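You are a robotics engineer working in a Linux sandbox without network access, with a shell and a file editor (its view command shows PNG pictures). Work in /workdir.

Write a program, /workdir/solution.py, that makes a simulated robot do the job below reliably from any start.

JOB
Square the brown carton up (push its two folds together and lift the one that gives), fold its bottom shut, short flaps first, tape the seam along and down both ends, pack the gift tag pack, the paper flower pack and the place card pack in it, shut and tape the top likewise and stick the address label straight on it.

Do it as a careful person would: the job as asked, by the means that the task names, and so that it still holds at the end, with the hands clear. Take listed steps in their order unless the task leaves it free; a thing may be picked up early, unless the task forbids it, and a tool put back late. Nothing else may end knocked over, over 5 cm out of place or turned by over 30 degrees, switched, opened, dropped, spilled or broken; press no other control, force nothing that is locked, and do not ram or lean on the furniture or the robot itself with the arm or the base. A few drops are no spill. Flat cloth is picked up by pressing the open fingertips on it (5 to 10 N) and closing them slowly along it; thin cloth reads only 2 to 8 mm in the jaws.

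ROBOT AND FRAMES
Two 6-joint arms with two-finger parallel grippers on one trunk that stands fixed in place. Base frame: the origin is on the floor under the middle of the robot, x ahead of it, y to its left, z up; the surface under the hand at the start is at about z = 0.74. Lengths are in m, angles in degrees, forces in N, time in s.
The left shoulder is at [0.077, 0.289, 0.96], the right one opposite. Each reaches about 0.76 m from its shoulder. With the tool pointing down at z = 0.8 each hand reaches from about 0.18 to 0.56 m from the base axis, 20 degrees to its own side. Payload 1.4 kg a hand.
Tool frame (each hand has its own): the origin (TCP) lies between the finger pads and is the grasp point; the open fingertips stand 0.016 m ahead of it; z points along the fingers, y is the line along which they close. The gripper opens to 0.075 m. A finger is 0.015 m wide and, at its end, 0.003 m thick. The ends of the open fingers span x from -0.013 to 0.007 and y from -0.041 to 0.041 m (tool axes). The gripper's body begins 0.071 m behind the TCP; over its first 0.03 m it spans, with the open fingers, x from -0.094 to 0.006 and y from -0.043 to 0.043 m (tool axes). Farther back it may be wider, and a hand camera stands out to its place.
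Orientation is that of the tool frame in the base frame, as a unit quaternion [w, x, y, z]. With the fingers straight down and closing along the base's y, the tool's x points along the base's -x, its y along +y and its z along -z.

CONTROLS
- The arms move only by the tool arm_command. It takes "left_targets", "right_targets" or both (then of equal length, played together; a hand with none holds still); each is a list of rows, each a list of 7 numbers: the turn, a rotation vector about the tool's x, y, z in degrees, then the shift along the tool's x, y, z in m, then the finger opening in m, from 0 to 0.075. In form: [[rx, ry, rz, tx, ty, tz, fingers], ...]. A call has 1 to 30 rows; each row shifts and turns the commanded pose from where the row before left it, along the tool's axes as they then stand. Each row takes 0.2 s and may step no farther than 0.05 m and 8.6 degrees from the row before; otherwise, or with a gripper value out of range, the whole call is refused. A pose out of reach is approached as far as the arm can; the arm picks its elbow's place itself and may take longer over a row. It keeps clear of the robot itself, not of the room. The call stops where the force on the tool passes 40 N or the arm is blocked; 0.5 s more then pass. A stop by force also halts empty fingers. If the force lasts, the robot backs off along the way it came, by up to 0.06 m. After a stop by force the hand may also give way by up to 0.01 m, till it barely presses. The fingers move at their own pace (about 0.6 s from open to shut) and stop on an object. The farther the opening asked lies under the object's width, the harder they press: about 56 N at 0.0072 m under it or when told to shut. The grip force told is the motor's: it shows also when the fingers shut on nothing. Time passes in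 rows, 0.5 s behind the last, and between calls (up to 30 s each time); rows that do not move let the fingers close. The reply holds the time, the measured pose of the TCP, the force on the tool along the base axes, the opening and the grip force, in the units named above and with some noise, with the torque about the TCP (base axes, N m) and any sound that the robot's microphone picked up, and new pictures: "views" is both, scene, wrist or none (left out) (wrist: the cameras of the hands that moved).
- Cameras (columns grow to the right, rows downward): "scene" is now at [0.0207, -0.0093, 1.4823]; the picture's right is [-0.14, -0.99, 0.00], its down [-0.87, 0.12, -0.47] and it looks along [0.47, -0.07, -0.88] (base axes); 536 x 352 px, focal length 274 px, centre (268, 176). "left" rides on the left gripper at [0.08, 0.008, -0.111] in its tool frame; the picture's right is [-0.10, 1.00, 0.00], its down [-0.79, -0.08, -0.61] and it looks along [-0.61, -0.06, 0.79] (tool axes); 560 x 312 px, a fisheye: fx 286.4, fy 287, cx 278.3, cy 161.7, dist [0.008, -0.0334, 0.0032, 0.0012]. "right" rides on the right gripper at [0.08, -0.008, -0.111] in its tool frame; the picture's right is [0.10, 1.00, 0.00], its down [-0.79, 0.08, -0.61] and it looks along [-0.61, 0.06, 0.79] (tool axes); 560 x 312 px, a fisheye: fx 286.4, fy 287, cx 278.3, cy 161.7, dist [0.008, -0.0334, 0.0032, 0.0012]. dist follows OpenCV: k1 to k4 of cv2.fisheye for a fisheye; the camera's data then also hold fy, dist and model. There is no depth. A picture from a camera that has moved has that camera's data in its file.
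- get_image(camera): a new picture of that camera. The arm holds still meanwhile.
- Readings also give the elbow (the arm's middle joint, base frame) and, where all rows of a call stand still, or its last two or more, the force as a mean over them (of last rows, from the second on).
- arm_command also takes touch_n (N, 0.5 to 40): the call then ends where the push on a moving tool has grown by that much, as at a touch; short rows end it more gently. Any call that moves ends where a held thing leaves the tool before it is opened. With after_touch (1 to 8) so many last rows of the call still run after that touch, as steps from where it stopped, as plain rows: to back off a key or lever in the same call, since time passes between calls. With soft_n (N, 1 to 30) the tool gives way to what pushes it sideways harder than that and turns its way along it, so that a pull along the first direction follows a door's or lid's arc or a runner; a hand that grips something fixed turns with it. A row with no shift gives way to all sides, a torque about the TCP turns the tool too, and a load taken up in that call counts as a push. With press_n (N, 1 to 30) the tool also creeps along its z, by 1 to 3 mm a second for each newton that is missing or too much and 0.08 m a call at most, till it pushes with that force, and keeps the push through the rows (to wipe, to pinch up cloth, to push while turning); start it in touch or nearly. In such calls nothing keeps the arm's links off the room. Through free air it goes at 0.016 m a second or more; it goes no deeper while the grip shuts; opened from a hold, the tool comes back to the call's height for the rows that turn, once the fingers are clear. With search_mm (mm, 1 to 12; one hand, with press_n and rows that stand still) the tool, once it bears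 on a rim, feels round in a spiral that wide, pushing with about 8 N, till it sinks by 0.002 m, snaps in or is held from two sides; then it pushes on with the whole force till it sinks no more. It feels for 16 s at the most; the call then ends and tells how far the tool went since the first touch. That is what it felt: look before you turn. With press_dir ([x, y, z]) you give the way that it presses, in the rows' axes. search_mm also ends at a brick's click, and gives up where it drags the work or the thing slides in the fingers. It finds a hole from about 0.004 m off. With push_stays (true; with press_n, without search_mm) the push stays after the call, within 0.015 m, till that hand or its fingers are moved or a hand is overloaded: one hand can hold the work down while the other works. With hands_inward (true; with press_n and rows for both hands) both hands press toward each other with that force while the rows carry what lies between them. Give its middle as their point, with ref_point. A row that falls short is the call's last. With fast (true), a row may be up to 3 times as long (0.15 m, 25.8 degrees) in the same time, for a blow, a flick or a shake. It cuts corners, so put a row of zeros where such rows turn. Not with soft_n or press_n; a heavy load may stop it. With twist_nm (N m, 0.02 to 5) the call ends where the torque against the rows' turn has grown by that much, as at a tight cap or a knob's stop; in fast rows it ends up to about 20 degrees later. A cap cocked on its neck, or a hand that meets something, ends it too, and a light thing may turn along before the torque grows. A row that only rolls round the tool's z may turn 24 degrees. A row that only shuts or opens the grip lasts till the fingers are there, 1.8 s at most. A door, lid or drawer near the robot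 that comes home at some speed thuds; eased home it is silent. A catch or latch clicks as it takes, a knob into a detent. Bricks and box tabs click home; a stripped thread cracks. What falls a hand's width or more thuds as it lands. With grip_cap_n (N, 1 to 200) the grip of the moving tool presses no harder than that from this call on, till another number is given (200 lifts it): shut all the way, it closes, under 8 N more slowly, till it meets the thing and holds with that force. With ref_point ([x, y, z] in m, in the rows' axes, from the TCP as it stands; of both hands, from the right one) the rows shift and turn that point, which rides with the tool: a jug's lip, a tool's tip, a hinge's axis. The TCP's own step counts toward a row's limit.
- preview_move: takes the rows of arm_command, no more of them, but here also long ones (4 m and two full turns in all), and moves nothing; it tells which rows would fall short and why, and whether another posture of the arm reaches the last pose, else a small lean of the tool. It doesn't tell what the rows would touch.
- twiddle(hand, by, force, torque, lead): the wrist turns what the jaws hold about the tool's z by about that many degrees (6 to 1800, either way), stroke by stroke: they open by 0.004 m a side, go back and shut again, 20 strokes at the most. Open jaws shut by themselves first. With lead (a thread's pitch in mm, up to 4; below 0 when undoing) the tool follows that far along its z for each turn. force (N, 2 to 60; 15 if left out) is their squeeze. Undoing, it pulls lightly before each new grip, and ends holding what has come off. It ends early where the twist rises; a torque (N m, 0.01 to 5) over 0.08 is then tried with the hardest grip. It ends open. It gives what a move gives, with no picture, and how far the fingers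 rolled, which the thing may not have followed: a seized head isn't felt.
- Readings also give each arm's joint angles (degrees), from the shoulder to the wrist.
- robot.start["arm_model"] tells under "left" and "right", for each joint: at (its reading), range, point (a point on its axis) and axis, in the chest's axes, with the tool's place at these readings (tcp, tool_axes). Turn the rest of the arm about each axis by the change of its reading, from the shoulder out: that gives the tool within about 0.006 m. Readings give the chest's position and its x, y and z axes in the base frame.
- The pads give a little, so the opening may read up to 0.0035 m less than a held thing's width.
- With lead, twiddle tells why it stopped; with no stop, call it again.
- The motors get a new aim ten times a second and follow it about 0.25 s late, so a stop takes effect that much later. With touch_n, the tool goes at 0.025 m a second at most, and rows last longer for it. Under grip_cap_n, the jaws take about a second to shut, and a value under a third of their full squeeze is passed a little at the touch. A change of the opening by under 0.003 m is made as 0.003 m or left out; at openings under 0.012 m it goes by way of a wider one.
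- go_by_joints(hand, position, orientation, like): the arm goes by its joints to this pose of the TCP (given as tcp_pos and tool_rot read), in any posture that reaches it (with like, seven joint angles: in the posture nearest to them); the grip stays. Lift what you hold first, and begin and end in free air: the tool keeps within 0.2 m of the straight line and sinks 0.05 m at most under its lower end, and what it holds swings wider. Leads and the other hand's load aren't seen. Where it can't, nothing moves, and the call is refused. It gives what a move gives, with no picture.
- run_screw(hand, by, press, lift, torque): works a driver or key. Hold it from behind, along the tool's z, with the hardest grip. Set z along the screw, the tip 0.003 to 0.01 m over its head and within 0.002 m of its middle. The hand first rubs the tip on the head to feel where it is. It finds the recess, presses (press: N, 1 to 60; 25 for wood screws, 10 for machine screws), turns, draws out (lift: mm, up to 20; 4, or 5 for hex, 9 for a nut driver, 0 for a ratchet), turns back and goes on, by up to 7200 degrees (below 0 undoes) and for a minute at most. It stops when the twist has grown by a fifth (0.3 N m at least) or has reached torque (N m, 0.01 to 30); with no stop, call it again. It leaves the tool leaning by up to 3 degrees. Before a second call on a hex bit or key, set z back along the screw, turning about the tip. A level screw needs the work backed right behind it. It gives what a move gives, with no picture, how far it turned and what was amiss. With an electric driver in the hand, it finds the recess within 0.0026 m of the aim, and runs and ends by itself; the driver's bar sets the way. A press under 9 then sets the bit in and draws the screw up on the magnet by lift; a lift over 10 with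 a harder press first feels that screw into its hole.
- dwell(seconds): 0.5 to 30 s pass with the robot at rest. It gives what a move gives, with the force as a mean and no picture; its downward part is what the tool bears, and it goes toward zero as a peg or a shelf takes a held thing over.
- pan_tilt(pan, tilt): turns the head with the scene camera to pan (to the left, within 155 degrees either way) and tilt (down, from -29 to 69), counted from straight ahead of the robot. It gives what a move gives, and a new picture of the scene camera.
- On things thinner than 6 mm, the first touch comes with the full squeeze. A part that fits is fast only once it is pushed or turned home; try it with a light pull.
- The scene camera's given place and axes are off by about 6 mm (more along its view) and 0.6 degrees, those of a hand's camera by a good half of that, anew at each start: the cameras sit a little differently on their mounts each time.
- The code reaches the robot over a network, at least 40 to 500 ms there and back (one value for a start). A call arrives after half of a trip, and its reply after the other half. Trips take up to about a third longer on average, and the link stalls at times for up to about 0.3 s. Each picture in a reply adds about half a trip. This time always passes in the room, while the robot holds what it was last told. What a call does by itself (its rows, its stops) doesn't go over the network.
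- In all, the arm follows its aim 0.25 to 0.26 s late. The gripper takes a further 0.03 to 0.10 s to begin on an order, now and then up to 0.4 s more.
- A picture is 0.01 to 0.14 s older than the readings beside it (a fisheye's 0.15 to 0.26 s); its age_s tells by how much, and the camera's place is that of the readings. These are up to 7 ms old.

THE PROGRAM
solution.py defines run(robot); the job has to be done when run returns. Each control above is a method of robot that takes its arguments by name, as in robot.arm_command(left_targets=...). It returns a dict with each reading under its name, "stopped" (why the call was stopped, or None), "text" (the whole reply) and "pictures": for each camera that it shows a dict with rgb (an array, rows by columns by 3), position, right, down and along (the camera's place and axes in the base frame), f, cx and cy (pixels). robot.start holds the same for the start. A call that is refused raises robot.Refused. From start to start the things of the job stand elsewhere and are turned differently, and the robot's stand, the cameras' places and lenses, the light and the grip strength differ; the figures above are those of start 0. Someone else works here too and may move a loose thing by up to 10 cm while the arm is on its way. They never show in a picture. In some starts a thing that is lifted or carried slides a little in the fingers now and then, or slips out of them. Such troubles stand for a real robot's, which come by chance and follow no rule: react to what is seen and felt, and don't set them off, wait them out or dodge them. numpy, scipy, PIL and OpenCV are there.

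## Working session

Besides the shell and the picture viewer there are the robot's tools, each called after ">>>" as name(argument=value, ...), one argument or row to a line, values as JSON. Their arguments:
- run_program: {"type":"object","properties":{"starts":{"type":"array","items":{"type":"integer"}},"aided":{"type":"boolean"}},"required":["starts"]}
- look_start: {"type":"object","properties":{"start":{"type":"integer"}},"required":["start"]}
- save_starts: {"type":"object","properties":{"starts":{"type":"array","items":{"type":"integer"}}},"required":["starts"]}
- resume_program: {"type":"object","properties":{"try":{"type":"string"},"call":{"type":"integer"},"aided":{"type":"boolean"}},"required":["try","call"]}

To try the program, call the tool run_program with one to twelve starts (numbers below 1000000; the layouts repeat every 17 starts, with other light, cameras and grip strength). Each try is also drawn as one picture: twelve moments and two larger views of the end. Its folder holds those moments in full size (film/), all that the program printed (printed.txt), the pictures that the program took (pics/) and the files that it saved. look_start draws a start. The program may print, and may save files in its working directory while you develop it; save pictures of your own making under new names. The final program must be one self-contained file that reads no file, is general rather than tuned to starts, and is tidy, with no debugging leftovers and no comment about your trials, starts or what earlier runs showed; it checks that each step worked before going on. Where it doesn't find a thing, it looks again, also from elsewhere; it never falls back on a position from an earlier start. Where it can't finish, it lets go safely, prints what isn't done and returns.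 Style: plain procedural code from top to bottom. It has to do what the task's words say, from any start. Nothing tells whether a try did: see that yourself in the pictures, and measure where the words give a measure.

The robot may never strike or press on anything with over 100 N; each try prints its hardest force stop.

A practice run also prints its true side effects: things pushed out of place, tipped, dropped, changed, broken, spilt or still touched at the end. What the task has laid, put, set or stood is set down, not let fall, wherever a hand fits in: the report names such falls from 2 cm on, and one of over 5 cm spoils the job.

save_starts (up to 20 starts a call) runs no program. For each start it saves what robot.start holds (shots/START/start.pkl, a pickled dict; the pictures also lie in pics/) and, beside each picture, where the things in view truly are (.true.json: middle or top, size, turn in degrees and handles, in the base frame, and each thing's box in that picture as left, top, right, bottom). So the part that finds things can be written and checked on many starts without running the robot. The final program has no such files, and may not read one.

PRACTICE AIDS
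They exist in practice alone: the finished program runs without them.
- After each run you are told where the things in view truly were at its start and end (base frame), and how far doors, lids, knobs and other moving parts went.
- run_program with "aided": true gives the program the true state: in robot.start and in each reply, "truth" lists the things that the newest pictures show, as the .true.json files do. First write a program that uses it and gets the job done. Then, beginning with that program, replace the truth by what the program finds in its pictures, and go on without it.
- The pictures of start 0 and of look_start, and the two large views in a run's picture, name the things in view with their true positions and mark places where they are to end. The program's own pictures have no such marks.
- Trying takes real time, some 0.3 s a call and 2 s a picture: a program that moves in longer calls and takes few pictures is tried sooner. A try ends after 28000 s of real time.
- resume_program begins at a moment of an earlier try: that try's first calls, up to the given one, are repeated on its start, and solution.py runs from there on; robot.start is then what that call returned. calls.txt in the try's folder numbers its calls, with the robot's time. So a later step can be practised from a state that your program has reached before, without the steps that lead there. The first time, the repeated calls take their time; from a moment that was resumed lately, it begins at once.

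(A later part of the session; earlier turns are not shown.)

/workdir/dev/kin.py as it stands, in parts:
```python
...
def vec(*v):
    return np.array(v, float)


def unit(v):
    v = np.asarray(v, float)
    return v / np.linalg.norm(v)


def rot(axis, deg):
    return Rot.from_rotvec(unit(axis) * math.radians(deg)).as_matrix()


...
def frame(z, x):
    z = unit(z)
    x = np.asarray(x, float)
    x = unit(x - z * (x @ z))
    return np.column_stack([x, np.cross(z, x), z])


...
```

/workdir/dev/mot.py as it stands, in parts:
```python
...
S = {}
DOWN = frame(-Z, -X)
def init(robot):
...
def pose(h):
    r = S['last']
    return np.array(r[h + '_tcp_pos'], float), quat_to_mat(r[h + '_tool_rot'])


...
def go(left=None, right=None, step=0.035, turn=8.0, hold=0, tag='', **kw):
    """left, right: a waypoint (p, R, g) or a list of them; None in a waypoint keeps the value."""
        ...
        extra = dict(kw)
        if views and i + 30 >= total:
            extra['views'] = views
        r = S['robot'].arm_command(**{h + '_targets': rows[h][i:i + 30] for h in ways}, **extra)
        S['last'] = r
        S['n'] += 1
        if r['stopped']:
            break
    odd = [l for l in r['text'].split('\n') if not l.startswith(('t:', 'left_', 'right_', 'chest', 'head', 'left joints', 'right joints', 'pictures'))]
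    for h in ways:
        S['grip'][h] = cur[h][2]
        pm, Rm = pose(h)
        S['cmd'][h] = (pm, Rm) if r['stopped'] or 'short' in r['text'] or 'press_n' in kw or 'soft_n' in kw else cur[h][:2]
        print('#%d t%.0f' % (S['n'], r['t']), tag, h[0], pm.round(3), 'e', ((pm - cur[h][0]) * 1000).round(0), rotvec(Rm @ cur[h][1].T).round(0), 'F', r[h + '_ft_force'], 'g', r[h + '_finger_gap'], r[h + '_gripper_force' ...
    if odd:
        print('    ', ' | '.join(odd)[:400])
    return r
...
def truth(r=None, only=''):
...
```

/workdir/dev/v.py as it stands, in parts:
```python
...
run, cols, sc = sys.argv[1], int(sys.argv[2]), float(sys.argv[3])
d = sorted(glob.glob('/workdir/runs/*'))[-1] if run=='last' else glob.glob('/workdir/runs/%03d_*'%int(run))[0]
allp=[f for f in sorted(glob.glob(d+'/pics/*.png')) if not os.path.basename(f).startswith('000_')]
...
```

View /workdir/pics/a.png

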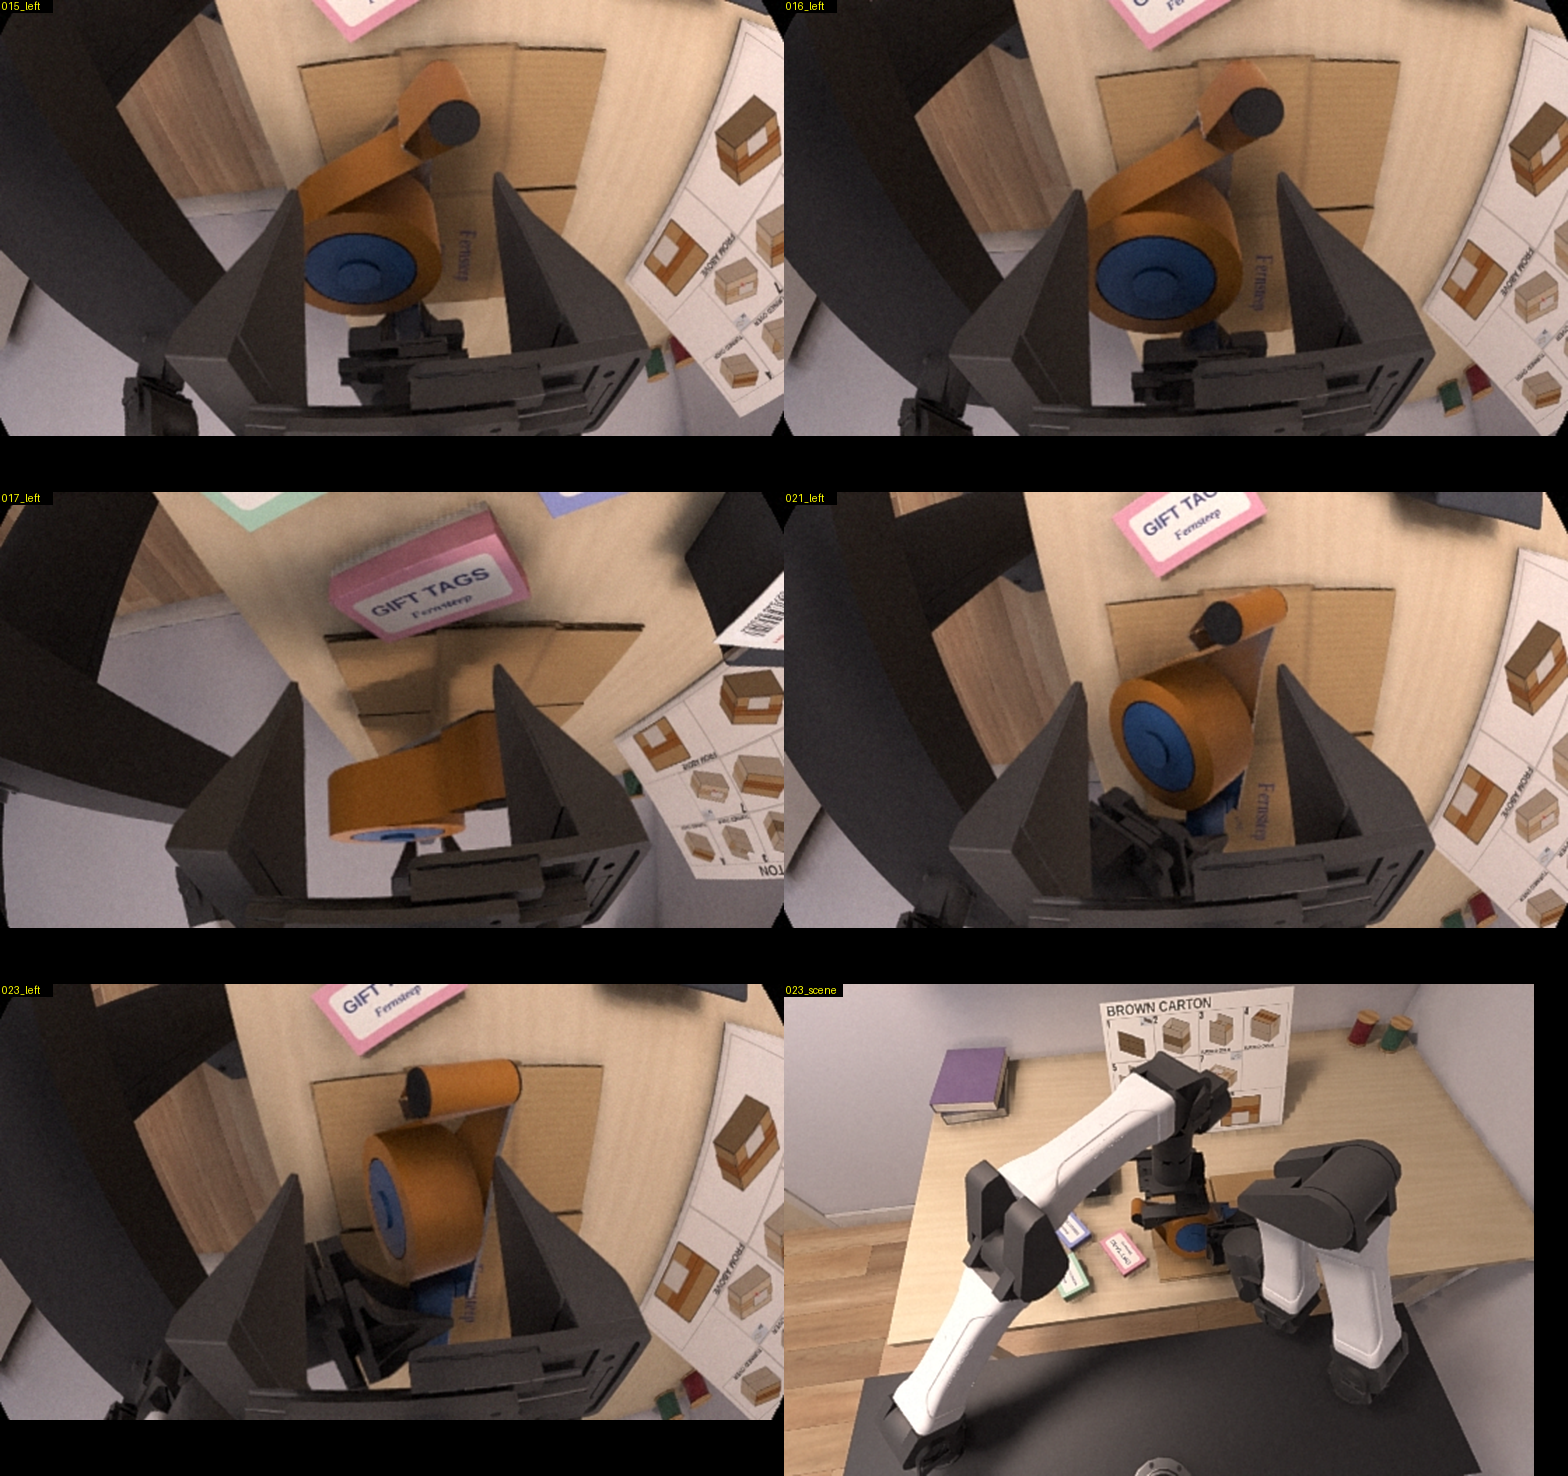

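```bash
cd /workdir/dev; python3 - <<'E'
from PIL import Image
import numpy as np
L=[('004_start0/pics/002_right.png',(130,10,260,110)),('005_start0/pics/015_left.png',(240,30,370,130)),('005_start0/pics/016_left.png',(260,30,390,130)),('005_start0/pics/021_left.png',(260,45,390,145)),('005_start0/pics/023_left.png',(260,30,390,130)),('003_start0/pics/012_right.png',(140,180,270,280))]
M=Image.new('RGB',(520*3,400*2))
for k,(f,c) in enumerate(L):
    im=Image.open('/workdir/runs/'+f).convert('RGB').crop(c).resize((520,400),Image.BICUBIC)
    a=(np.clip(np.asarray(im)/255.,0,1)**0.6*255).astype('uint8')
    M.paste(Image.fromarray(a),(k%3*520,k//3*400))
M.save('/workdir/pics/a.png')
E
ls -l --time-style=full-iso /workdir/runs/005_start0 /workdir/runs/005_start0/pics | awk '{print $7,$9}' | grep -v json | head -30
```

```text
 
 
00:00:00.000000000 calls.txt
04:00:08.353057057 film
00:00:00.000000000 film.png
03:59:37.283545439 pics
03:59:37.297055747 printed.txt
03:58:35.282332552 solution.py
 
 
 
00:00:00.000000000 013_right.png
00:00:00.000000000 013_scene.png
00:00:00.000000000 015_left.png
00:00:00.000000000 015_scene.png
00:00:00.000000000 016_left.png
00:00:00.000000000 017_left.png
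00:00:00.000000000 021_left.png
00:00:00.000000000 021_scene.png
00:00:00.000000000 023_left.png
00:00:00.000000000 023_scene.png
```

View /workdir/pics/a.png

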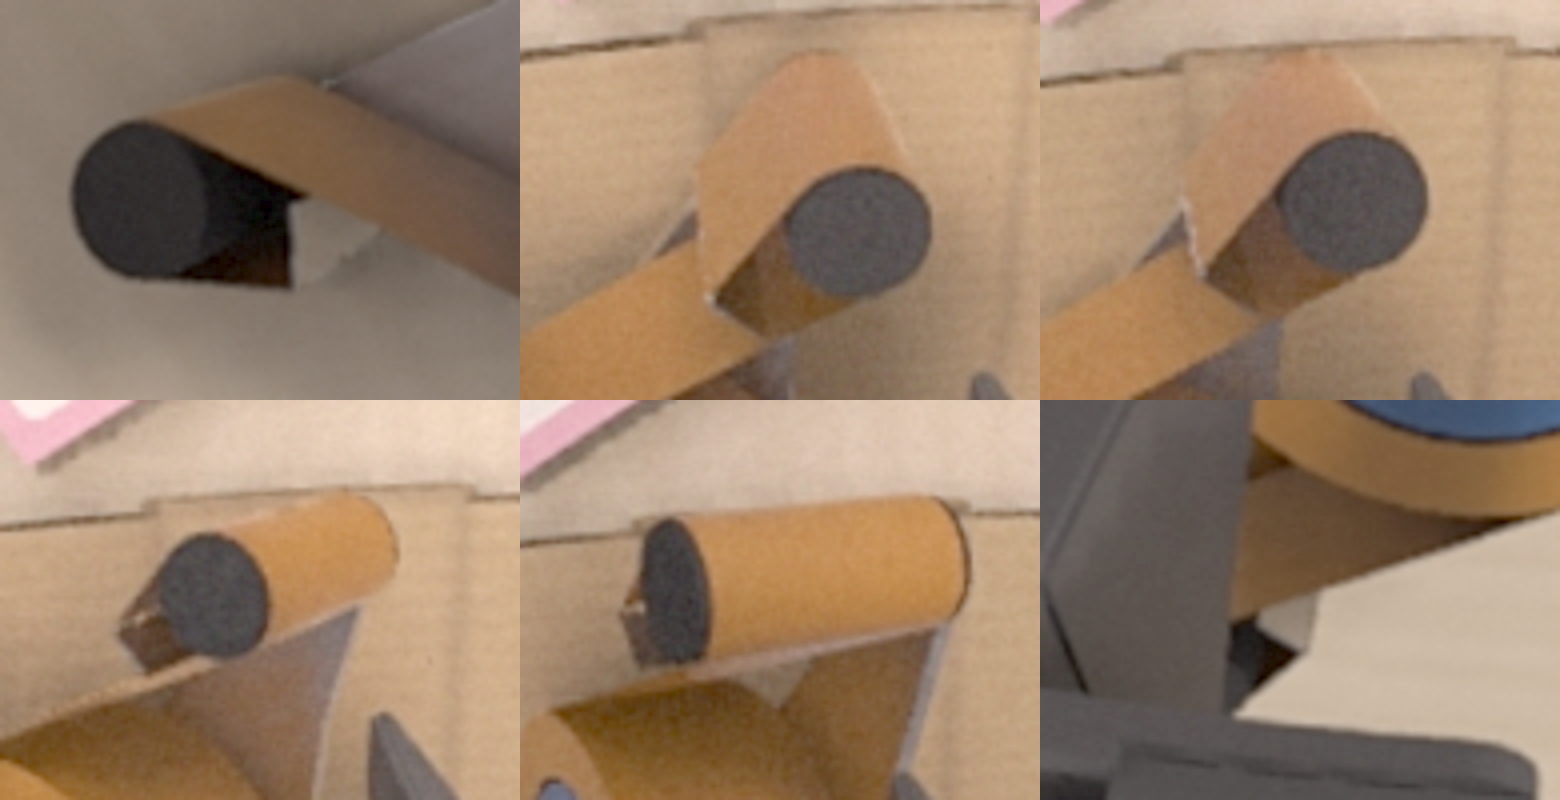

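```bash
cd /workdir/dev; cat > cam.py <<'E'


def cam_axes(pic):
    return np.column_stack([unit(pic['right']), unit(pic['down']), unit(pic['along'])])


def project(pic, pts):
    """Pixels of points of the base frame."""
    c = (np.asarray(pts, float) - pic['position']) @ cam_axes(pic)
    if pic.get('model') == 'fisheye':
        r = np.hypot(c[..., 0], c[..., 1]) + 1e-12
        th = np.minimum(np.arctan2(r, c[..., 2]), 1.45)
        k = pic['dist']
        t2 = th * th
        s = th * (1 + t2 * (k[0] + t2 * (k[1] + t2 * (k[2] + t2 * k[3])))) / r
        return np.stack([pic['cx'] + pic['f'] * s * c[..., 0], pic['cy'] + pic['fy'] * s * c[..., 1]], -1)
    d = np.maximum(c[..., 2], 1e-3)
    return np.stack([pic['cx'] + pic['f'] * c[..., 0] / d, pic['cy'] + pic['f'] * c[..., 1] / d], -1)


def rays(pic, px):
    """Unit rays of the base frame through pixels."""
    px = np.asarray(px, float)
    x = (px[..., 0] - pic['cx']) / pic['f']
    y = (px[..., 1] - pic['cy']) / pic.get('fy', pic['f'])
    if pic.get('model') == 'fisheye':
        r = np.hypot(x, y) + 1e-12
        k = pic['dist']
        th = r.copy()
        for _ in range(8):
            t2 = th * th
            th = r / (1 + t2 * (k[0] + t2 * (k[1] + t2 * (k[2] + t2 * k[3]))))
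        c = np.stack([np.sin(th) * x / r, np.sin(th) * y / r, np.cos(th)], -1)
    else:
        c = np.stack([x, y, np.ones_like(x)], -1)
        c /= np.linalg.norm(c, axis=-1, keepdims=True)
    return c @ cam_axes(pic).T


def on_plane(pic, px, z):
    d = rays(pic, px)
    return pic['position'] + d * ((z - pic['position'][2]) / d[..., 2])[..., None]
E
cat > dv.py <<'E'
import json, glob, pickle, os
exec(open('/workdir/dev/kin.py').read()); exec(open('/workdir/dev/cam.py').read())
from PIL import Image
np.set_printoptions(precision=4, suppress=True, linewidth=200)
def rundir(n): return glob.glob('/workdir/runs/%03d_*'%n)[0]
def load(f):
    if not f.endswith('.png'): f+='.png'
    p=json.load(open(f[:-4]+'.json')); p['position']=np.array(p['position']); p['rgb']=np.asarray(Image.open(f).convert('RGB')); return p
def topdown(pic,x0,x1,y0,y1,z,res=0.0005,grid=0.01):
    xs=np.arange(x1,x0,-res); ys=np.arange(y1,y0,-res)
    P=np.stack(np.meshgrid(xs,ys,indexing='ij')+[np.full((len(xs),len(ys)),z)] if False else [*np.meshgrid(xs,ys,indexing='ij'),np.full((len(xs),len(ys)),z)],-1)
    uv=project(pic,P).astype(np.float32)
    im=cv2.remap(pic['rgb'],uv[...,0],uv[...,1],cv2.INTER_CUBIC)
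    im=(np.clip(im/255.,0,1)**0.7*255).astype('uint8')
    if grid:
        for x in np.arange(np.ceil(x0/grid)*grid,x1,grid):
            for y in np.arange(np.ceil(y0/grid)*grid,y1,grid):
                cv2.circle(im,(int(round((y1-y)/res)),int(round((x1-x)/res))),1,(0,255,0),-1)
        for x in np.arange(np.ceil(x0/grid/2)*grid*2,x1,grid*2): cv2.putText(im,'%.2f'%x,(0,int((x1-x)/res)+4),0,0.4,(255,255,0))
        for y in np.arange(np.ceil(y0/grid/2)*grid*2,y1,grid*2): cv2.putText(im,'%.2f'%y,(int((y1-y)/res)-16,10),0,0.35,(255,255,0))
    return im
def save(im,n='a'): Image.fromarray(im).save('/workdir/pics/%s.png'%n)
E
python3 - <<'E'
exec(open('/workdir/dev/dv.py').read())
a=load(rundir(4)+'/pics/002_right'); b=load(rundir(4)+'/pics/007_right'); c=load(rundir(3)+'/pics/011_right')
save(np.hstack([topdown(p,0.29,0.63,-0.60,-0.39,0.795,0.00045) for p in (a,b,c)]))
E
```

```text
(no output)
```

View /workdir/pics/a.png

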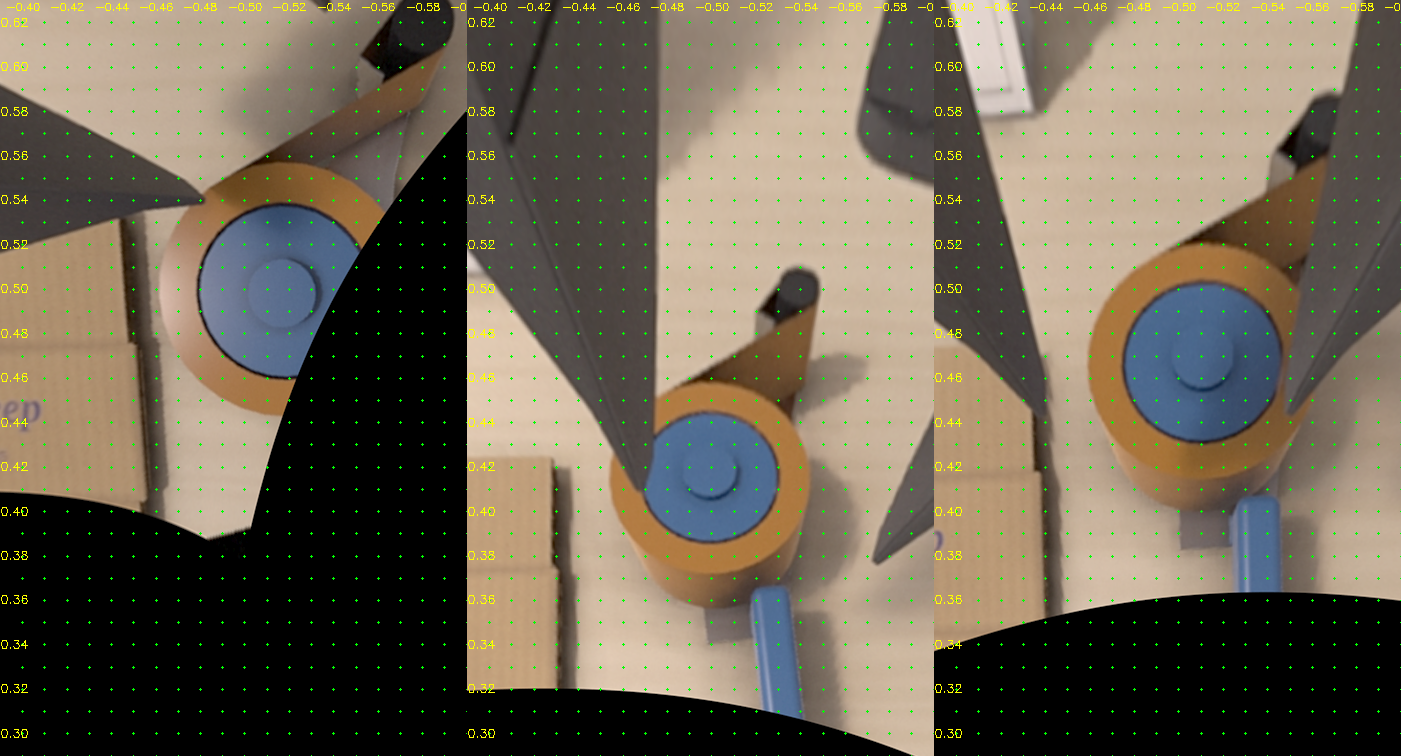

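```bash
cd /workdir/runs/004_start0; cat calls.txt; for f in pics/00[2-9]_right.json; do echo $f $(cut -c1-150 $f) $(grep -o '"age_s.*' $f); done; ls pics | grep true | head -3
```

```text
1 2.2 s arm_command
2 4.4 s arm_command
3 6.0 s arm_command
4 6.9 s arm_command
5 7.7 s arm_command
6 9.7 s arm_command
7 11.0 s arm_command
8 12.8 s arm_command
9 14.7 s arm_command
10 16.9 s arm_command
pics/002_right.json {"position": [0.5005, -0.5391, 0.9482], "right": [-0.7893, 0.5501, -0.2726], "down": [0.3643, 0.777, 0.5133], "along": [0.4943, 0.3059, -0.8137], "f": "age_s": 0.186}
pics/003_right.json {"position": [0.4797, -0.5203, 0.9468], "right": [-0.4194, 0.8544, -0.307], "down": [0.5594, 0.5096, 0.6537], "along": [0.715, 0.1023, -0.6916], "f": "age_s": 0.161}
pics/005_right.json {"position": [0.4829, -0.5223, 0.9556], "right": [-0.4156, 0.8445, -0.3377], "down": [0.5242, 0.5259, 0.6698], "along": [0.7432, 0.1013, -0.6613], "f" "age_s": 0.162}
pics/006_right.json {"position": [0.4788, -0.521, 0.9467], "right": [-0.4329, 0.848, -0.3059], "down": [0.5524, 0.5177, 0.6534], "along": [0.7123, 0.1139, -0.6926], "f": "age_s": 0.167}
pics/007_right.json {"position": [0.3009, -0.5181, 0.9685], "right": [0.1629, 0.9833, 0.0821], "down": [0.7907, -0.1799, 0.5851], "along": [0.5901, -0.0304, -0.8068], "f" "age_s": 0.163}
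pics/008_right.json {"position": [0.3079, -0.5391, 0.9694], "right": [-0.0918, 0.9958, -0.0011], "down": [0.7818, 0.0727, 0.6192], "along": [0.6167, 0.056, -0.7853], "f": "age_s": 0.161}
pics/009_right.json {"position": [0.3076, -0.5392, 0.8796], "right": [-0.0937, 0.9956, -0.0015], "down": [0.7816, 0.0745, 0.6192], "along": [0.6166, 0.0569, -0.7852], "f" "age_s": 0.18}
```

```bash
cd /workdir/dev; sed -i "s/'right joints', 'pictures'))\]/'right joints', 'pictures'))]\n    odd = [l for l in odd if not l.startswith('stops so far')]/" mot.py; cat > b.sh <<'E'
#!/bin/bash
cd /workdir/dev; cat kin.py cam.py mot.py "$@" > ../solution.py; python3 -m py_compile ../solution.py && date
E
cat > e4.py <<'E'
def tipat(p, R):
    return np.asarray(p, float) - R[:, 2] * 0.016


def run(robot):
    init(robot)
    RL = rot(X, -25) @ DOWN
    RR = rot(X, 30) @ DOWN
    x = 0.43
    go(left=(tipat([x, -0.030, 0.80], RL), RL, 0.0), right=(tipat([0.417, -0.425, 0.82], RR), RR, 0.0))
    go(left=(tipat([x, -0.030, 0.76], RL), RL, 0.0), right=(tipat([0.417, -0.425, 0.76], RR), RR, 0.0), views='both', hold=1)
    go(left=(tipat([x, -0.030, 0.725], RL), RL), step=0.005, touch_n=4)
    go(right=(tipat([0.417, -0.425, 0.725], RR), RR), step=0.005, touch_n=4, views='wrist')
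    pl, pr = pose('left')[0], pose('right')[0]
    go(left=(pl + vec(0, -0.008, 0.001), RL), right=(pr + vec(0, 0.022, 0.001), RR), step=0.004, views='both')
    truth(S['last'], 'wall')
    p0 = S['cmd']['right'][0]
    for angs in ((5, 10, 15, 20), (30, 40, 50), (60, 70, 80, 90)):
        way = []
        for a in angs:
            t = math.radians(a)
            way.append((p0 + vec(0, 0.14 * (1 - math.cos(t)) + 0.004, 0.14 * math.sin(t) * 0.85), rot(X, a * 0.2) @ RR))
        go(right=way, step=0.01, views='scene')
        truth(S['last'])
    go(right=(S['cmd']['right'][0] + vec(0, -0.1, 0), None), step=0.01, views='scene')
    truth(S['last'])
E
./b.sh e4.py
```

```text
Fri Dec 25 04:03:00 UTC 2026
```

>>> run_program(
  starts=[0],
  aided=true,
)

```text
start 0: the program ran to its end; ended at 18 s after 9 calls; force stops 0; side effects: none; picture: runs/006_start0/film.png
truly, at the start (base frame, m): brown carton middle [0.417, -0.15, 0.742], turned -90.0 degrees; gift tag pack middle [0.37, 0.026, 0.752], turned 28.0 degrees; brown carton inside top [0.377, -0.15, 0.818], turned -90.0 degrees; paper flower pack middle [0.328, 0.137, 0.757], turned -158.0 degrees; place card pack middle [0.443, 0.137, 0.755], turned -147.0 degrees; address label middle [0.544, 0.1, 0.815], turned -90.0 degrees; brown carton front bottom flap middle [0.333, -0.15, 0.742], turned to 0.0 degrees (shut 90.0, open 0.0); brown carton left bottom flap middle [0.337, -0.115, 0.748], turned to 0.0 degrees (shut 90.0, open 0.0); brown carton back bottom flap middle [0.333, -0.3, 0.751], turned to 0.0 degrees (shut 90.0, open 0.0); brown carton left wall middle [0.417, -0.115, 0.748], turned to 2.0 degrees (shut 90.0, open 0.0); brown carton back wall middle [0.417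, -0.3, 0.751], turned to 178.0 degrees (shut 90.0, open 0.0); brown carton front top flap middle [0.501, -0.15, 0.742], turned to 0.0 degrees (shut 90.0, open 0.0); brown carton left top flap middle [0.497, -0.115, 0.748], turned to 0.0 degrees (shut 90.0, open 0.0); brown carton back top flap middle [0.501, -0.3, 0.751], turned to 0.0 degrees (shut 90.0, open 0.0); label feeder middle [0.577, 0.1, 0.777], turned -90.0 degrees; blue tape gun middle [0.457, -0.515, 0.769], turned 0.0 degrees
truly, at the end (base frame, m): brown carton middle [0.417, -0.15, 0.742], turned -90.0 degrees; gift tag pack middle [0.37, 0.026, 0.752], turned 28.0 degrees; brown carton inside top [0.377, -0.15, 0.818], turned -90.0 degrees; paper flower pack middle [0.328, 0.137, 0.757], turned -158.0 degrees; place card pack middle [0.443, 0.137, 0.755], turned -147.0 degrees; address label middle [0.544, 0.1, 0.815], turned -90.0 degrees; brown carton left wall middle [0.417, -0.115, 0.748], turned to 2.0 degrees (shut 90.0, open 0.0); brown carton left top flap middle [0.497, -0.115, 0.748], turned to 0.0 degrees (shut 90.0, open 0.0); brown carton left bottom flap middle [0.337, -0.115, 0.748], turned to 0.0 degrees (shut 90.0, open 0.0); brown carton front top flap middle [0.501, -0.15, 0.742], turned to 0.0 degrees (shut 90.0, open 0.0); brown carton right wall middle [0.417, -0.335, 0.744], turned to 2.0 degrees (shut 90.0, open 0.0); brown carton back wall middle [0.417, -0.3, 0.751], turned to 178.0 degrees (shut 90.0, open 0.0); brown carton right top flap middle [0.497, -0.335, 0.744], turned to -0.0 degrees (shut 90.0, open 0.0); brown carton front bottom flap middle [0.333, -0.15, 0.742], turned to 0.0 degrees (shut 90.0, open 0.0); brown carton back top flap middle [0.501, -0.3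, 0.751], turned to 0.0 degrees (shut 90.0, open 0.0); brown carton right bottom flap middle [0.337, -0.335, 0.744], turned to -0.0 degrees (shut 90.0, open 0.0)
truly, parts that move: brown carton front bottom flap turns from 90 (shut) to 0 (open) degrees: 0 at the start, 0 to 0 on the way, 0 at the end; brown carton left bottom flap turns from 90 (shut) to 0 (open) degrees: 0 at the start, 0 to 0 on the way, 0 at the end; brown carton back bottom flap turns from 90 (shut) to 0 (open) degrees: 0 at the start, 0 to 0 on the way, 0 at the end; brown carton left wall turns from 90 (shut) to 0 (open) degrees: 2 at the start, 2 to 2 on the way, 2 at the end; brown carton back wall turns from 90 (shut) to 0 (open) degrees: 178 at the start, 178 to 178 on the way, 178 at the end; brown carton front top flap turns from 90 (shut) to 0 (open) degrees: 0 at the start, 0 to 0 on the way, 0 at the end; brown carton left top flap turns from 90 (shut) to 0 (open) degrees: 0 at the start, 0 to 0 on the way, 0 at the end; brown carton back top flap turns from 90 (shut) to 0 (open) degrees: 0 at the start, 0 to 0 on the way, 0 at the end
3.0, -3.1, 0.2] g 0.0 43.0
#2 t3  r [ 0.417 -0.436  0.775] e [ 0. -3.  1.] [-0.  0.  0.] F [-2.8, 1.4, 2.1] g 0.0 43.2
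#3 t4  l [ 0.431 -0.025  0.774] e [ 1. -2. 34.] [-0. -0. -0.] F [1.9, -1.7, -0.7] g 0.0 43.0
     stopped in row 2 (left hand): the force on the tool changed by as much as was asked; the commanded pose now lies on the row's line, as far along as the tool got
#4 t6  r [ 0.417 -0.436  0.775] e [-0. -3. 36.] [ 0.  0. -0.] F [-0.1, -1.2, 0.2] g 0.0 42.9
     stopped in row 2 (right hand): the force on the tool changed by as much as was asked; the commanded pose now lies on the row's line, as far along as the tool got
#5 t7  l [ 0.431 -0.033  0.775] e [0. 0. 0.] [-0. -0. -0.] F [0.5, 0.4, -0.2] g 0.0 43.2
#5 t7  r [ 0.417 -0.415  0.774] e [ 0. -1. -1.] [-0.  0.  0.] F [2.8, -1.7, -0.7] g 0.0 43.3
     T: C right wall 2; C left wall 2; C back wall 178
#6 t10  r [ 0.418 -0.402  0.815] e [ 1. -1. -2.] [-0. -0.  0.] F [1.2, -2.1, -0.7] g 0.0 43.1
     T: C [0.417, -0.15, 0.742] y-90 t0; C inside [0.377, -0.15, 0.818]; address label [0.544, 0.1, 0.815] y-90 t0; C left wall 2; C right wall 2; C left T 0; C back wall 178; C right B -0; C left B 0; blue tape gun [0.457, -0.515, 0.769] y0 t0; C back T 0; C front T 0; C back B 0
#7 t12  r [ 0.417 -0.363  0.864] e [ 0. -3. -3.] [-0. -0.  0.] F [2.6, -2.5, 0.2] g 0.0 43.4
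     T: C [0.417, -0.15, 0.742] y-90 t0; C inside [0.377, -0.15, 0.818]; address label [0.544, 0.1, 0.815] y-90 t0; C left wall 2; C left T 0; C right wall 2; C back wall 178; C left B 0; C front T 0; C right B -0; C back T 0; C back B 0; C front B 0
#8 t15  r [ 0.416 -0.271  0.892] e [-1. -2. -3.] [-0. -0.  0.] F [4.8, -2.6, -0.4] g 0.0 43.6
     T: C [0.417, -0.15, 0.742] y-90 t0; C inside [0.377, -0.15, 0.818]; address label [0.544, 0.1, 0.815] y-90 t0; C left wall 2; C left T 0; C left B 0; C front T 0; C back wall 178; C front B 0; C right wall 2; C back T 0; C back B 0; C right B -0
   !! reach right -10.2 [-26.  53.  62.  91.  48. -36.]
#9 t18  r [ 0.43  -0.364  0.885] e [ 13.   6. -10.] [-2. -4. -0.] F [1.9, 0.2, -1.9] g 0.0 42.5
     right hand out of reach, approached as far as the arm can: row 10 (row 10: joint 4 at its end (1 is at the shoulder); short by 0.011 m and 0.0 degrees)
     T: C [0.417, -0.15, 0.742] y-90 t0; C inside [0.377, -0.15, 0.818]; address label [0.544, 0.1, 0.815] y-90 t0; C left wall 2; C left T 0; C left B 0; C front T 0; C right wall 2; C back wall 178; C front B 0; C back T 0; C right B -0; C back B 0
```

```bash
cd /workdir/dev; ./v.py last 3 1 :
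```

```text
/workdir/runs/006_start0 11 (1680, 1408)
```

View /workdir/pics/a.png

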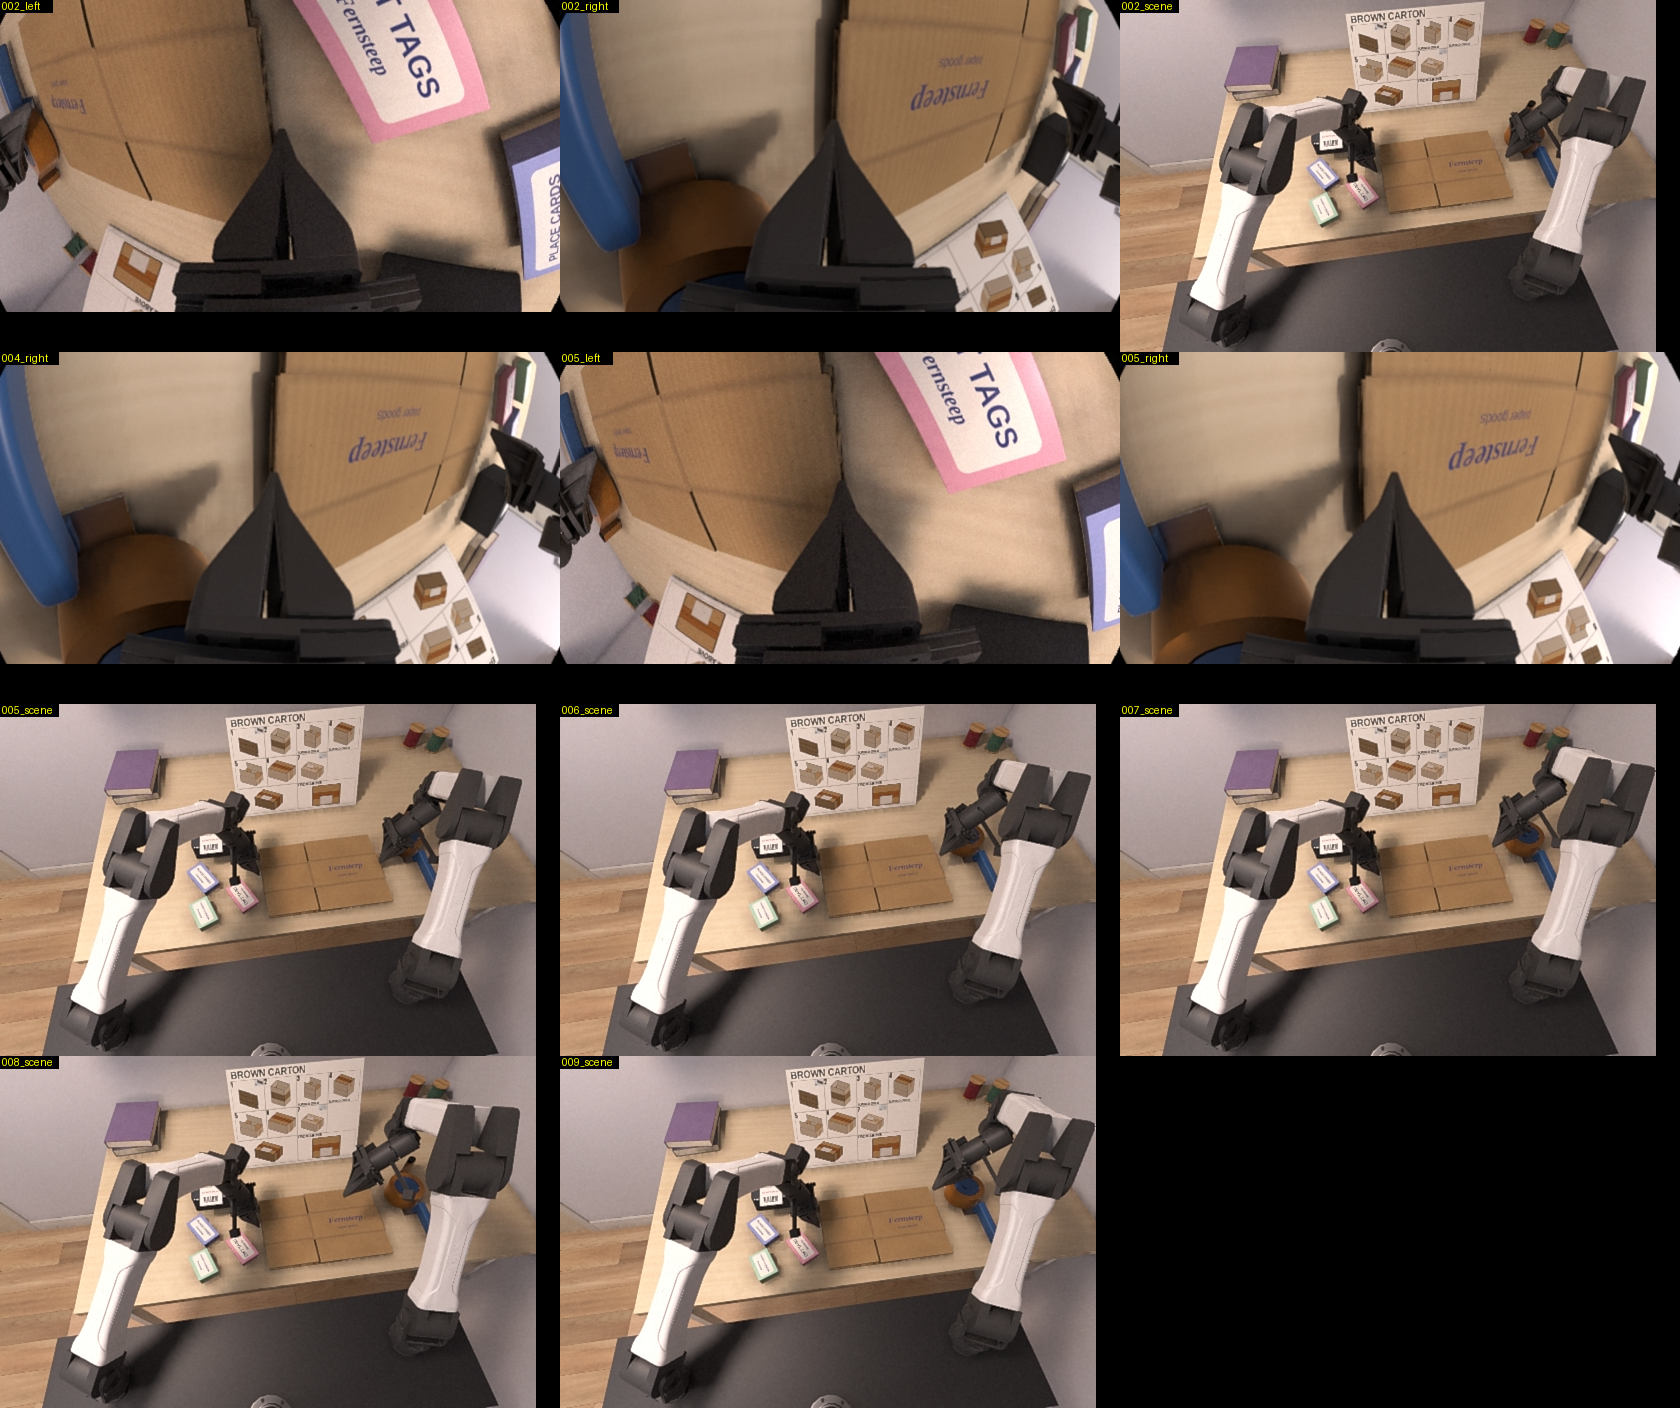

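```bash
cd /workdir/dev; cat > e4.py <<'E'
def tipat(p, R):
    return np.asarray(p, float) - R[:, 2] * 0.016


def run(robot):
    init(robot)
    RL = rot(X, -25) @ DOWN
    RR = rot(X, 30) @ DOWN
    x = 0.43
    go(left=(tipat([x, -0.030, 0.80], RL), RL, 0.0), right=(tipat([0.417, -0.425, 0.82], RR), RR, 0.0))
    for z in (0.76, 0.745, 0.74, 0.735, 0.73, 0.725, 0.72, 0.74):
        go(left=(tipat([x, -0.030, z], RL), RL, 0.0), right=(tipat([0.417, -0.425, z], RR), RR, 0.0), step=0.01, hold=2, tag='z%.3f' % z)
    go(left=(tipat([x, -0.036, 0.738], RL), RL), right=(tipat([0.417, -0.40, 0.738], RR), RR), step=0.005, views='wrist')
    p0 = S['cmd']['right'][0]
    for angs in ((5, 10, 15, 20), (30, 40, 50), (60, 70, 80, 90)):
        way = []
        for a in angs:
            t = math.radians(a)
            way.append((p0 + vec(0, 0.14 * (1 - math.cos(t)) + 0.004, 0.14 * math.sin(t) * 0.85), rot(X, a * 0.2) @ RR))
        go(right=way, step=0.01, views='scene')
        truth(S['last'], 'wall')
    go(right=(S['cmd']['right'][0] + vec(0, -0.08, 0), RR), step=0.01, views='scene')
    truth(S['last'], 'wall')
E
./b.sh e4.py
```

```text
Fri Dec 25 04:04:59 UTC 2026
```

>>> run_program(
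  starts=[0],
  aided=true,
)

```text
start 0: the program ran to its end; ended at 25 s after 14 calls; force stops 2, the hardest at 44 N; side effects: none; picture: runs/007_start0/film.png
truly, at the start (base frame, m): brown carton middle [0.417, -0.15, 0.742], turned -90.0 degrees; gift tag pack middle [0.37, 0.026, 0.752], turned 28.0 degrees; brown carton inside top [0.377, -0.15, 0.818], turned -90.0 degrees; paper flower pack middle [0.328, 0.137, 0.757], turned -158.0 degrees; place card pack middle [0.443, 0.137, 0.755], turned -147.0 degrees; address label middle [0.544, 0.1, 0.815], turned -90.0 degrees; brown carton front bottom flap middle [0.333, -0.15, 0.742], turned to 0.0 degrees (shut 90.0, open 0.0); brown carton left bottom flap middle [0.337, -0.115, 0.748], turned to 0.0 degrees (shut 90.0, open 0.0); brown carton back bottom flap middle [0.333, -0.3, 0.751], turned to 0.0 degrees (shut 90.0, open 0.0); brown carton left wall middle [0.417, -0.115, 0.748], turned to 2.0 degrees (shut 90.0, open 0.0); brown carton back wall middle [0.417, -0.3, 0.751], turned to 178.0 degrees (shut 90.0, open 0.0); brown carton front top flap middle [0.501, -0.15, 0.742], turned to 0.0 degrees (shut 90.0, open 0.0); brown carton left top flap middle [0.497, -0.115, 0.748], turned to 0.0 degrees (shut 90.0, open 0.0); brown carton back top flap middle [0.501, -0.3, 0.751], turned to 0.0 degrees (shut 90.0, open 0.0); label feeder middle [0.577, 0.1, 0.777], turned -90.0 degrees; blue tape gun middle [0.457, -0.515, 0.769], turned 0.0 degrees
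truly, at the end (base frame, m): brown carton middle [0.416, -0.146, 0.742], turned -89.0 degrees; gift tag pack middle [0.37, 0.026, 0.752], turned 28.0 degrees; brown carton inside top [0.376, -0.147, 0.818], turned -89.0 degrees; paper flower pack middle [0.328, 0.137, 0.757], turned -158.0 degrees; place card pack middle [0.443, 0.137, 0.755], turned -147.0 degrees; address label middle [0.544, 0.1, 0.815], turned -90.0 degrees; brown carton left wall middle [0.415, -0.111, 0.748], turned to 2.0 degrees (shut 90.0, open 0.0); brown carton left top flap middle [0.495, -0.11, 0.748], turned to 0.0 degrees (shut 90.0, open 0.0); brown carton back wall middle [0.417, -0.296, 0.751], turned to 178.0 degrees (shut 90.0, open 0.0); brown carton left bottom flap middle [0.335, -0.112, 0.748], turned to 0.0 degrees (shut 90.0, open 0.0); brown carton back top flap middle [0.501, -0.295, 0.751], turned to 0.0 degrees (shut 90.0, open 0.0); brown carton front top flap middle [0.5, -0.145, 0.742], turned to 0.0 degrees (shut 90.0, open 0.0); brown carton back bottom flap middle [0.333, -0.297, 0.751], turned to 0.0 degrees (shut 90.0, open 0.0); brown carton front bottom flap middle [0.332, -0.147, 0.742], turned to 0.0 degrees (shut 90.0, open 0.0); label feeder middle [0.577, 0.1, 0.777], turned -90.0 degrees; blue tape gun middle [0.462, -0.525, 0.769], turned 0.0 degrees
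truly, parts that move: brown carton front bottom flap turns from 90 (shut) to 0 (open) degrees: 0 at the start, 0 to 0 on the way, 0 at the end; brown carton left bottom flap turns from 90 (shut) to 0 (open) degrees: 0 at the start, 0 to 0 on the way, 0 at the end; brown carton back bottom flap turns from 90 (shut) to 0 (open) degrees: 0 at the start, 0 to 0 on the way, 0 at the end; brown carton left wall turns from 90 (shut) to 0 (open) degrees: 2 at the start, 2 to 2 on the way, 2 at the end; brown carton back wall turns from 90 (shut) to 0 (open) degrees: 178 at the start, 178 to 178 on the way, 178 at the end; brown carton front top flap turns from 90 (shut) to 0 (open) degrees: 0 at the start, 0 to 0 on the way, 0 at the end; brown carton left top flap turns from 90 (shut) to 0 (open) degrees: 0 at the start, 0 to 0 on the way, 0 at the end; brown carton back top flap turns from 90 (shut) to 0 (open) degrees: 0 at the start, 0 to 0 on the way, 0 at the end
 t6 z0.745 l [ 0.431 -0.022  0.772] e [ 1.  1. 13.] [0. 0. 0.] F [-6.3, 2.6, 20.3] g 0.0 43.2
#3 t6 z0.745 r [ 0.417 -0.428  0.767] e [-0.  5.  8.] [ 2.  0. -0.] F [-3.0, 2.0, 8.3] g 0.0 43.0
#4 t7 z0.740 l [ 0.43  -0.022  0.771] e [ 1.  2. 16.] [1. 0. 0.] F [-12.4, 5.0, 27.5] g 0.0 43.1
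#4 t7 z0.740 r [ 0.417 -0.428  0.766] e [ 0.  5. 12.] [ 2.  0. -0.] F [-3.1, 1.1, 12.0] g 0.0 42.7
#5 t8 z0.735 l [ 0.43  -0.021  0.767] e [-0.  2. 17.] [1. 0. 0.] F [-10.1, 4.6, 30.0] g 0.0 43.3
#5 t8 z0.735 r [ 0.417 -0.425  0.765] e [ 0.  8. 16.] [ 3.  0. -1.] F [-0.7, 0.7, 16.5] g 0.0 42.5
#6 t9 z0.730 l [ 0.429 -0.02   0.764] e [-1.  3. 19.] [1. 1. 0.] F [-12.4, 5.2, 34.3] g 0.0 43.5
#6 t9 z0.730 r [ 0.418 -0.424  0.764] e [ 1.  9. 20.] [ 4. -0. -1.] F [2.2, -2.4, 21.1] g 0.0 43.0
#7 t10 z0.725 l [ 0.428 -0.018  0.766] e [-2.  5. 26.] [2. 1. 1.] F [0.3, -0.7, 1.4] g 0.0 0.1
#7 t10 z0.725 r [ 0.416 -0.418  0.771] e [-1. 15. 32.] [ 6.  0. -1.] F [-2.9, 1.9, 4.7] g 0.0 42.6
     stopped in row 2 (left hand): the force on the tool passed its limit at 44 N (the readings are from after the stop); the commanded pose is now the measured one
#8 t12 z0.720 l [ 0.425 -0.024  0.758] e [-5. -1. 23.] [-1.  3.  1.] F [4.5, -0.1, 6.1] g 0.0 0.1
#8 t12 z0.720 r [ 0.412 -0.412  0.768] e [-5. 21. 35.] [ 8.  1. -1.] F [-1.8, 0.5, 5.8] g 0.0 43.3
     stopped in row 6 (left hand): the force on the tool passed its limit at 40 N (the readings are from after the stop); the commanded pose is now the measured one
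#9 t14 z0.740 l [ 0.425 -0.024  0.757] e [-5. -1.  3.] [-1.  1. -0.] F [2.8, 1.1, 7.4] g 0.0 0.0
#9 t14 z0.740 r [ 0.416 -0.426  0.76 ] e [-1.  7.  6.] [2. 0. 0.] F [-1.4, 2.5, 11.3] g 0.0 43.0
#10 t15  l [ 0.424 -0.025  0.756] e [-6.  4.  4.] [ 1.  2. -0.] F [-2.5, 7.3, 13.5] g 0.0002 0.3
#10 t15  r [ 0.419 -0.412  0.754] e [ 2. -4.  3.] [-0. -0.  0.] F [-0.1, -2.0, 12.4] g 0.0 43.3
#11 t18  r [ 0.42  -0.402  0.781] e [  3.  -7. -12.] [-3. -1.  1.] F [1.8, -1.0, -0.7] g 0.0 43.4
     T: C right wall 2; C left wall 2; C back wall 178
#12 t20  r [ 0.418 -0.358  0.83 ] e [  1.  -4. -13.] [-3. -1.  1.] F [2.8, -2.4, -0.1] g 0.0 43.1
     T: C right wall 2; C left wall 2; C back wall 178
#13 t23  r [ 0.415 -0.268  0.854] e [ -2.  -4. -16.] [-2. -1.  1.] F [2.2, -1.2, -0.6] g 0.0 42.8
     T: C left wall 2; C back wall 178; C right wall 2
#14 t25  r [ 0.419 -0.347  0.858] e [  2.  -3. -12.] [-2. -1.  0.] F [3.7, -0.2, -1.1] g 0.0 42.9
     T: C left wall 2; C right wall 2; C back wall 178
```

```bash
cd /workdir/dev; ./v.py last 3 1 :; head -20 $(ls -d ../runs/* | tail -1)/printed.txt
```

```text
/workdir/runs/007_start0 6 (1680, 704)
#1 t2  l [ 0.429 -0.023  0.814] e [-1.  0. -0.] [ 0. -0. -0.] F [-4.4, 2.0, 0.7] g 0.0 43.0
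#1 t2  r [ 0.415 -0.435  0.832] e [-2. -2. -2.] [-0.  0.  0.] F [-4.0, 3.4, 1.2] g 0.0 43.0
#2 t4 z0.760 l [ 0.431 -0.022  0.776] e [1. 1. 2.] [ 0. -0.  0.] F [-0.1, -0.5, 0.2] g 0.0 43.3
#2 t4 z0.760 r [ 0.418 -0.434  0.775] e [ 1. -2.  1.] [-0.  0.  0.] F [-2.2, 1.3, 1.5] g 0.0 43.5
#3 t6 z0.745 l [ 0.431 -0.022  0.772] e [ 1.  1. 13.] [0. 0. 0.] F [-6.3, 2.6, 20.3] g 0.0 43.2
#3 t6 z0.745 r [ 0.417 -0.428  0.767] e [-0.  5.  8.] [ 2.  0. -0.] F [-3.0, 2.0, 8.3] g 0.0 43.0
#4 t7 z0.740 l [ 0.43  -0.022  0.771] e [ 1.  2. 16.] [1. 0. 0.] F [-12.4, 5.0, 27.5] g 0.0 43.1
#4 t7 z0.740 r [ 0.417 -0.428  0.766] e [ 0.  5. 12.] [ 2.  0. -0.] F [-3.1, 1.1, 12.0] g 0.0 42.7
#5 t8 z0.735 l [ 0.43  -0.021  0.767] e [-0.  2. 17.] [1. 0. 0.] F [-10.1, 4.6, 30.0] g 0.0 43.3
#5 t8 z0.735 r [ 0.417 -0.425  0.765] e [ 0.  8. 16.] [ 3.  0. -1.] F [-0.7, 0.7, 16.5] g 0.0 42.5
#6 t9 z0.730 l [ 0.429 -0.02   0.764] e [-1.  3. 19.] [1. 1. 0.] F [-12.4, 5.2, 34.3] g 0.0 43.5
#6 t9 z0.730 r [ 0.418 -0.424  0.764] e [ 1.  9. 20.] [ 4. -0. -1.] F [2.2, -2.4, 21.1] g 0.0 43.0
#7 t10 z0.725 l [ 0.428 -0.018  0.766] e [-2.  5. 26.] [2. 1. 1.] F [0.3, -0.7, 1.4] g 0.0 0.1
#7 t10 z0.725 r [ 0.416 -0.418  0.771] e [-1. 15. 32.] [ 6.  0. -1.] F [-2.9, 1.9, 4.7] g 0.0 42.6
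     stopped in row 2 (left hand): the force on the tool passed its limit at 44 N (the readings are from after the stop); the commanded pose is now the measured one
#8 t12 z0.720 l [ 0.425 -0.024  0.758] e [-5. -1. 23.] [-1.  3.  1.] F [4.5, -0.1, 6.1] g 0.0 0.1
#8 t12 z0.720 r [ 0.412 -0.412  0.768] e [-5. 21. 35.] [ 8.  1. -1.] F [-1.8, 0.5, 5.8] g 0.0 43.3
     stopped in row 6 (left hand): the force on the tool passed its limit at 40 N (the readings are from after the stop); the commanded pose is now the measured one
#9 t14 z0.740 l [ 0.425 -0.024  0.757] e [-5. -1.  3.] [-1.  1. -0.] F [2.8, 1.1, 7.4] g 0.0 0.0
#9 t14 z0.740 r [ 0.416 -0.426  0.76 ] e [-1.  7.  6.] [2. 0. 0.] F [-1.4, 2.5, 11.3] g 0.0 43.0
```

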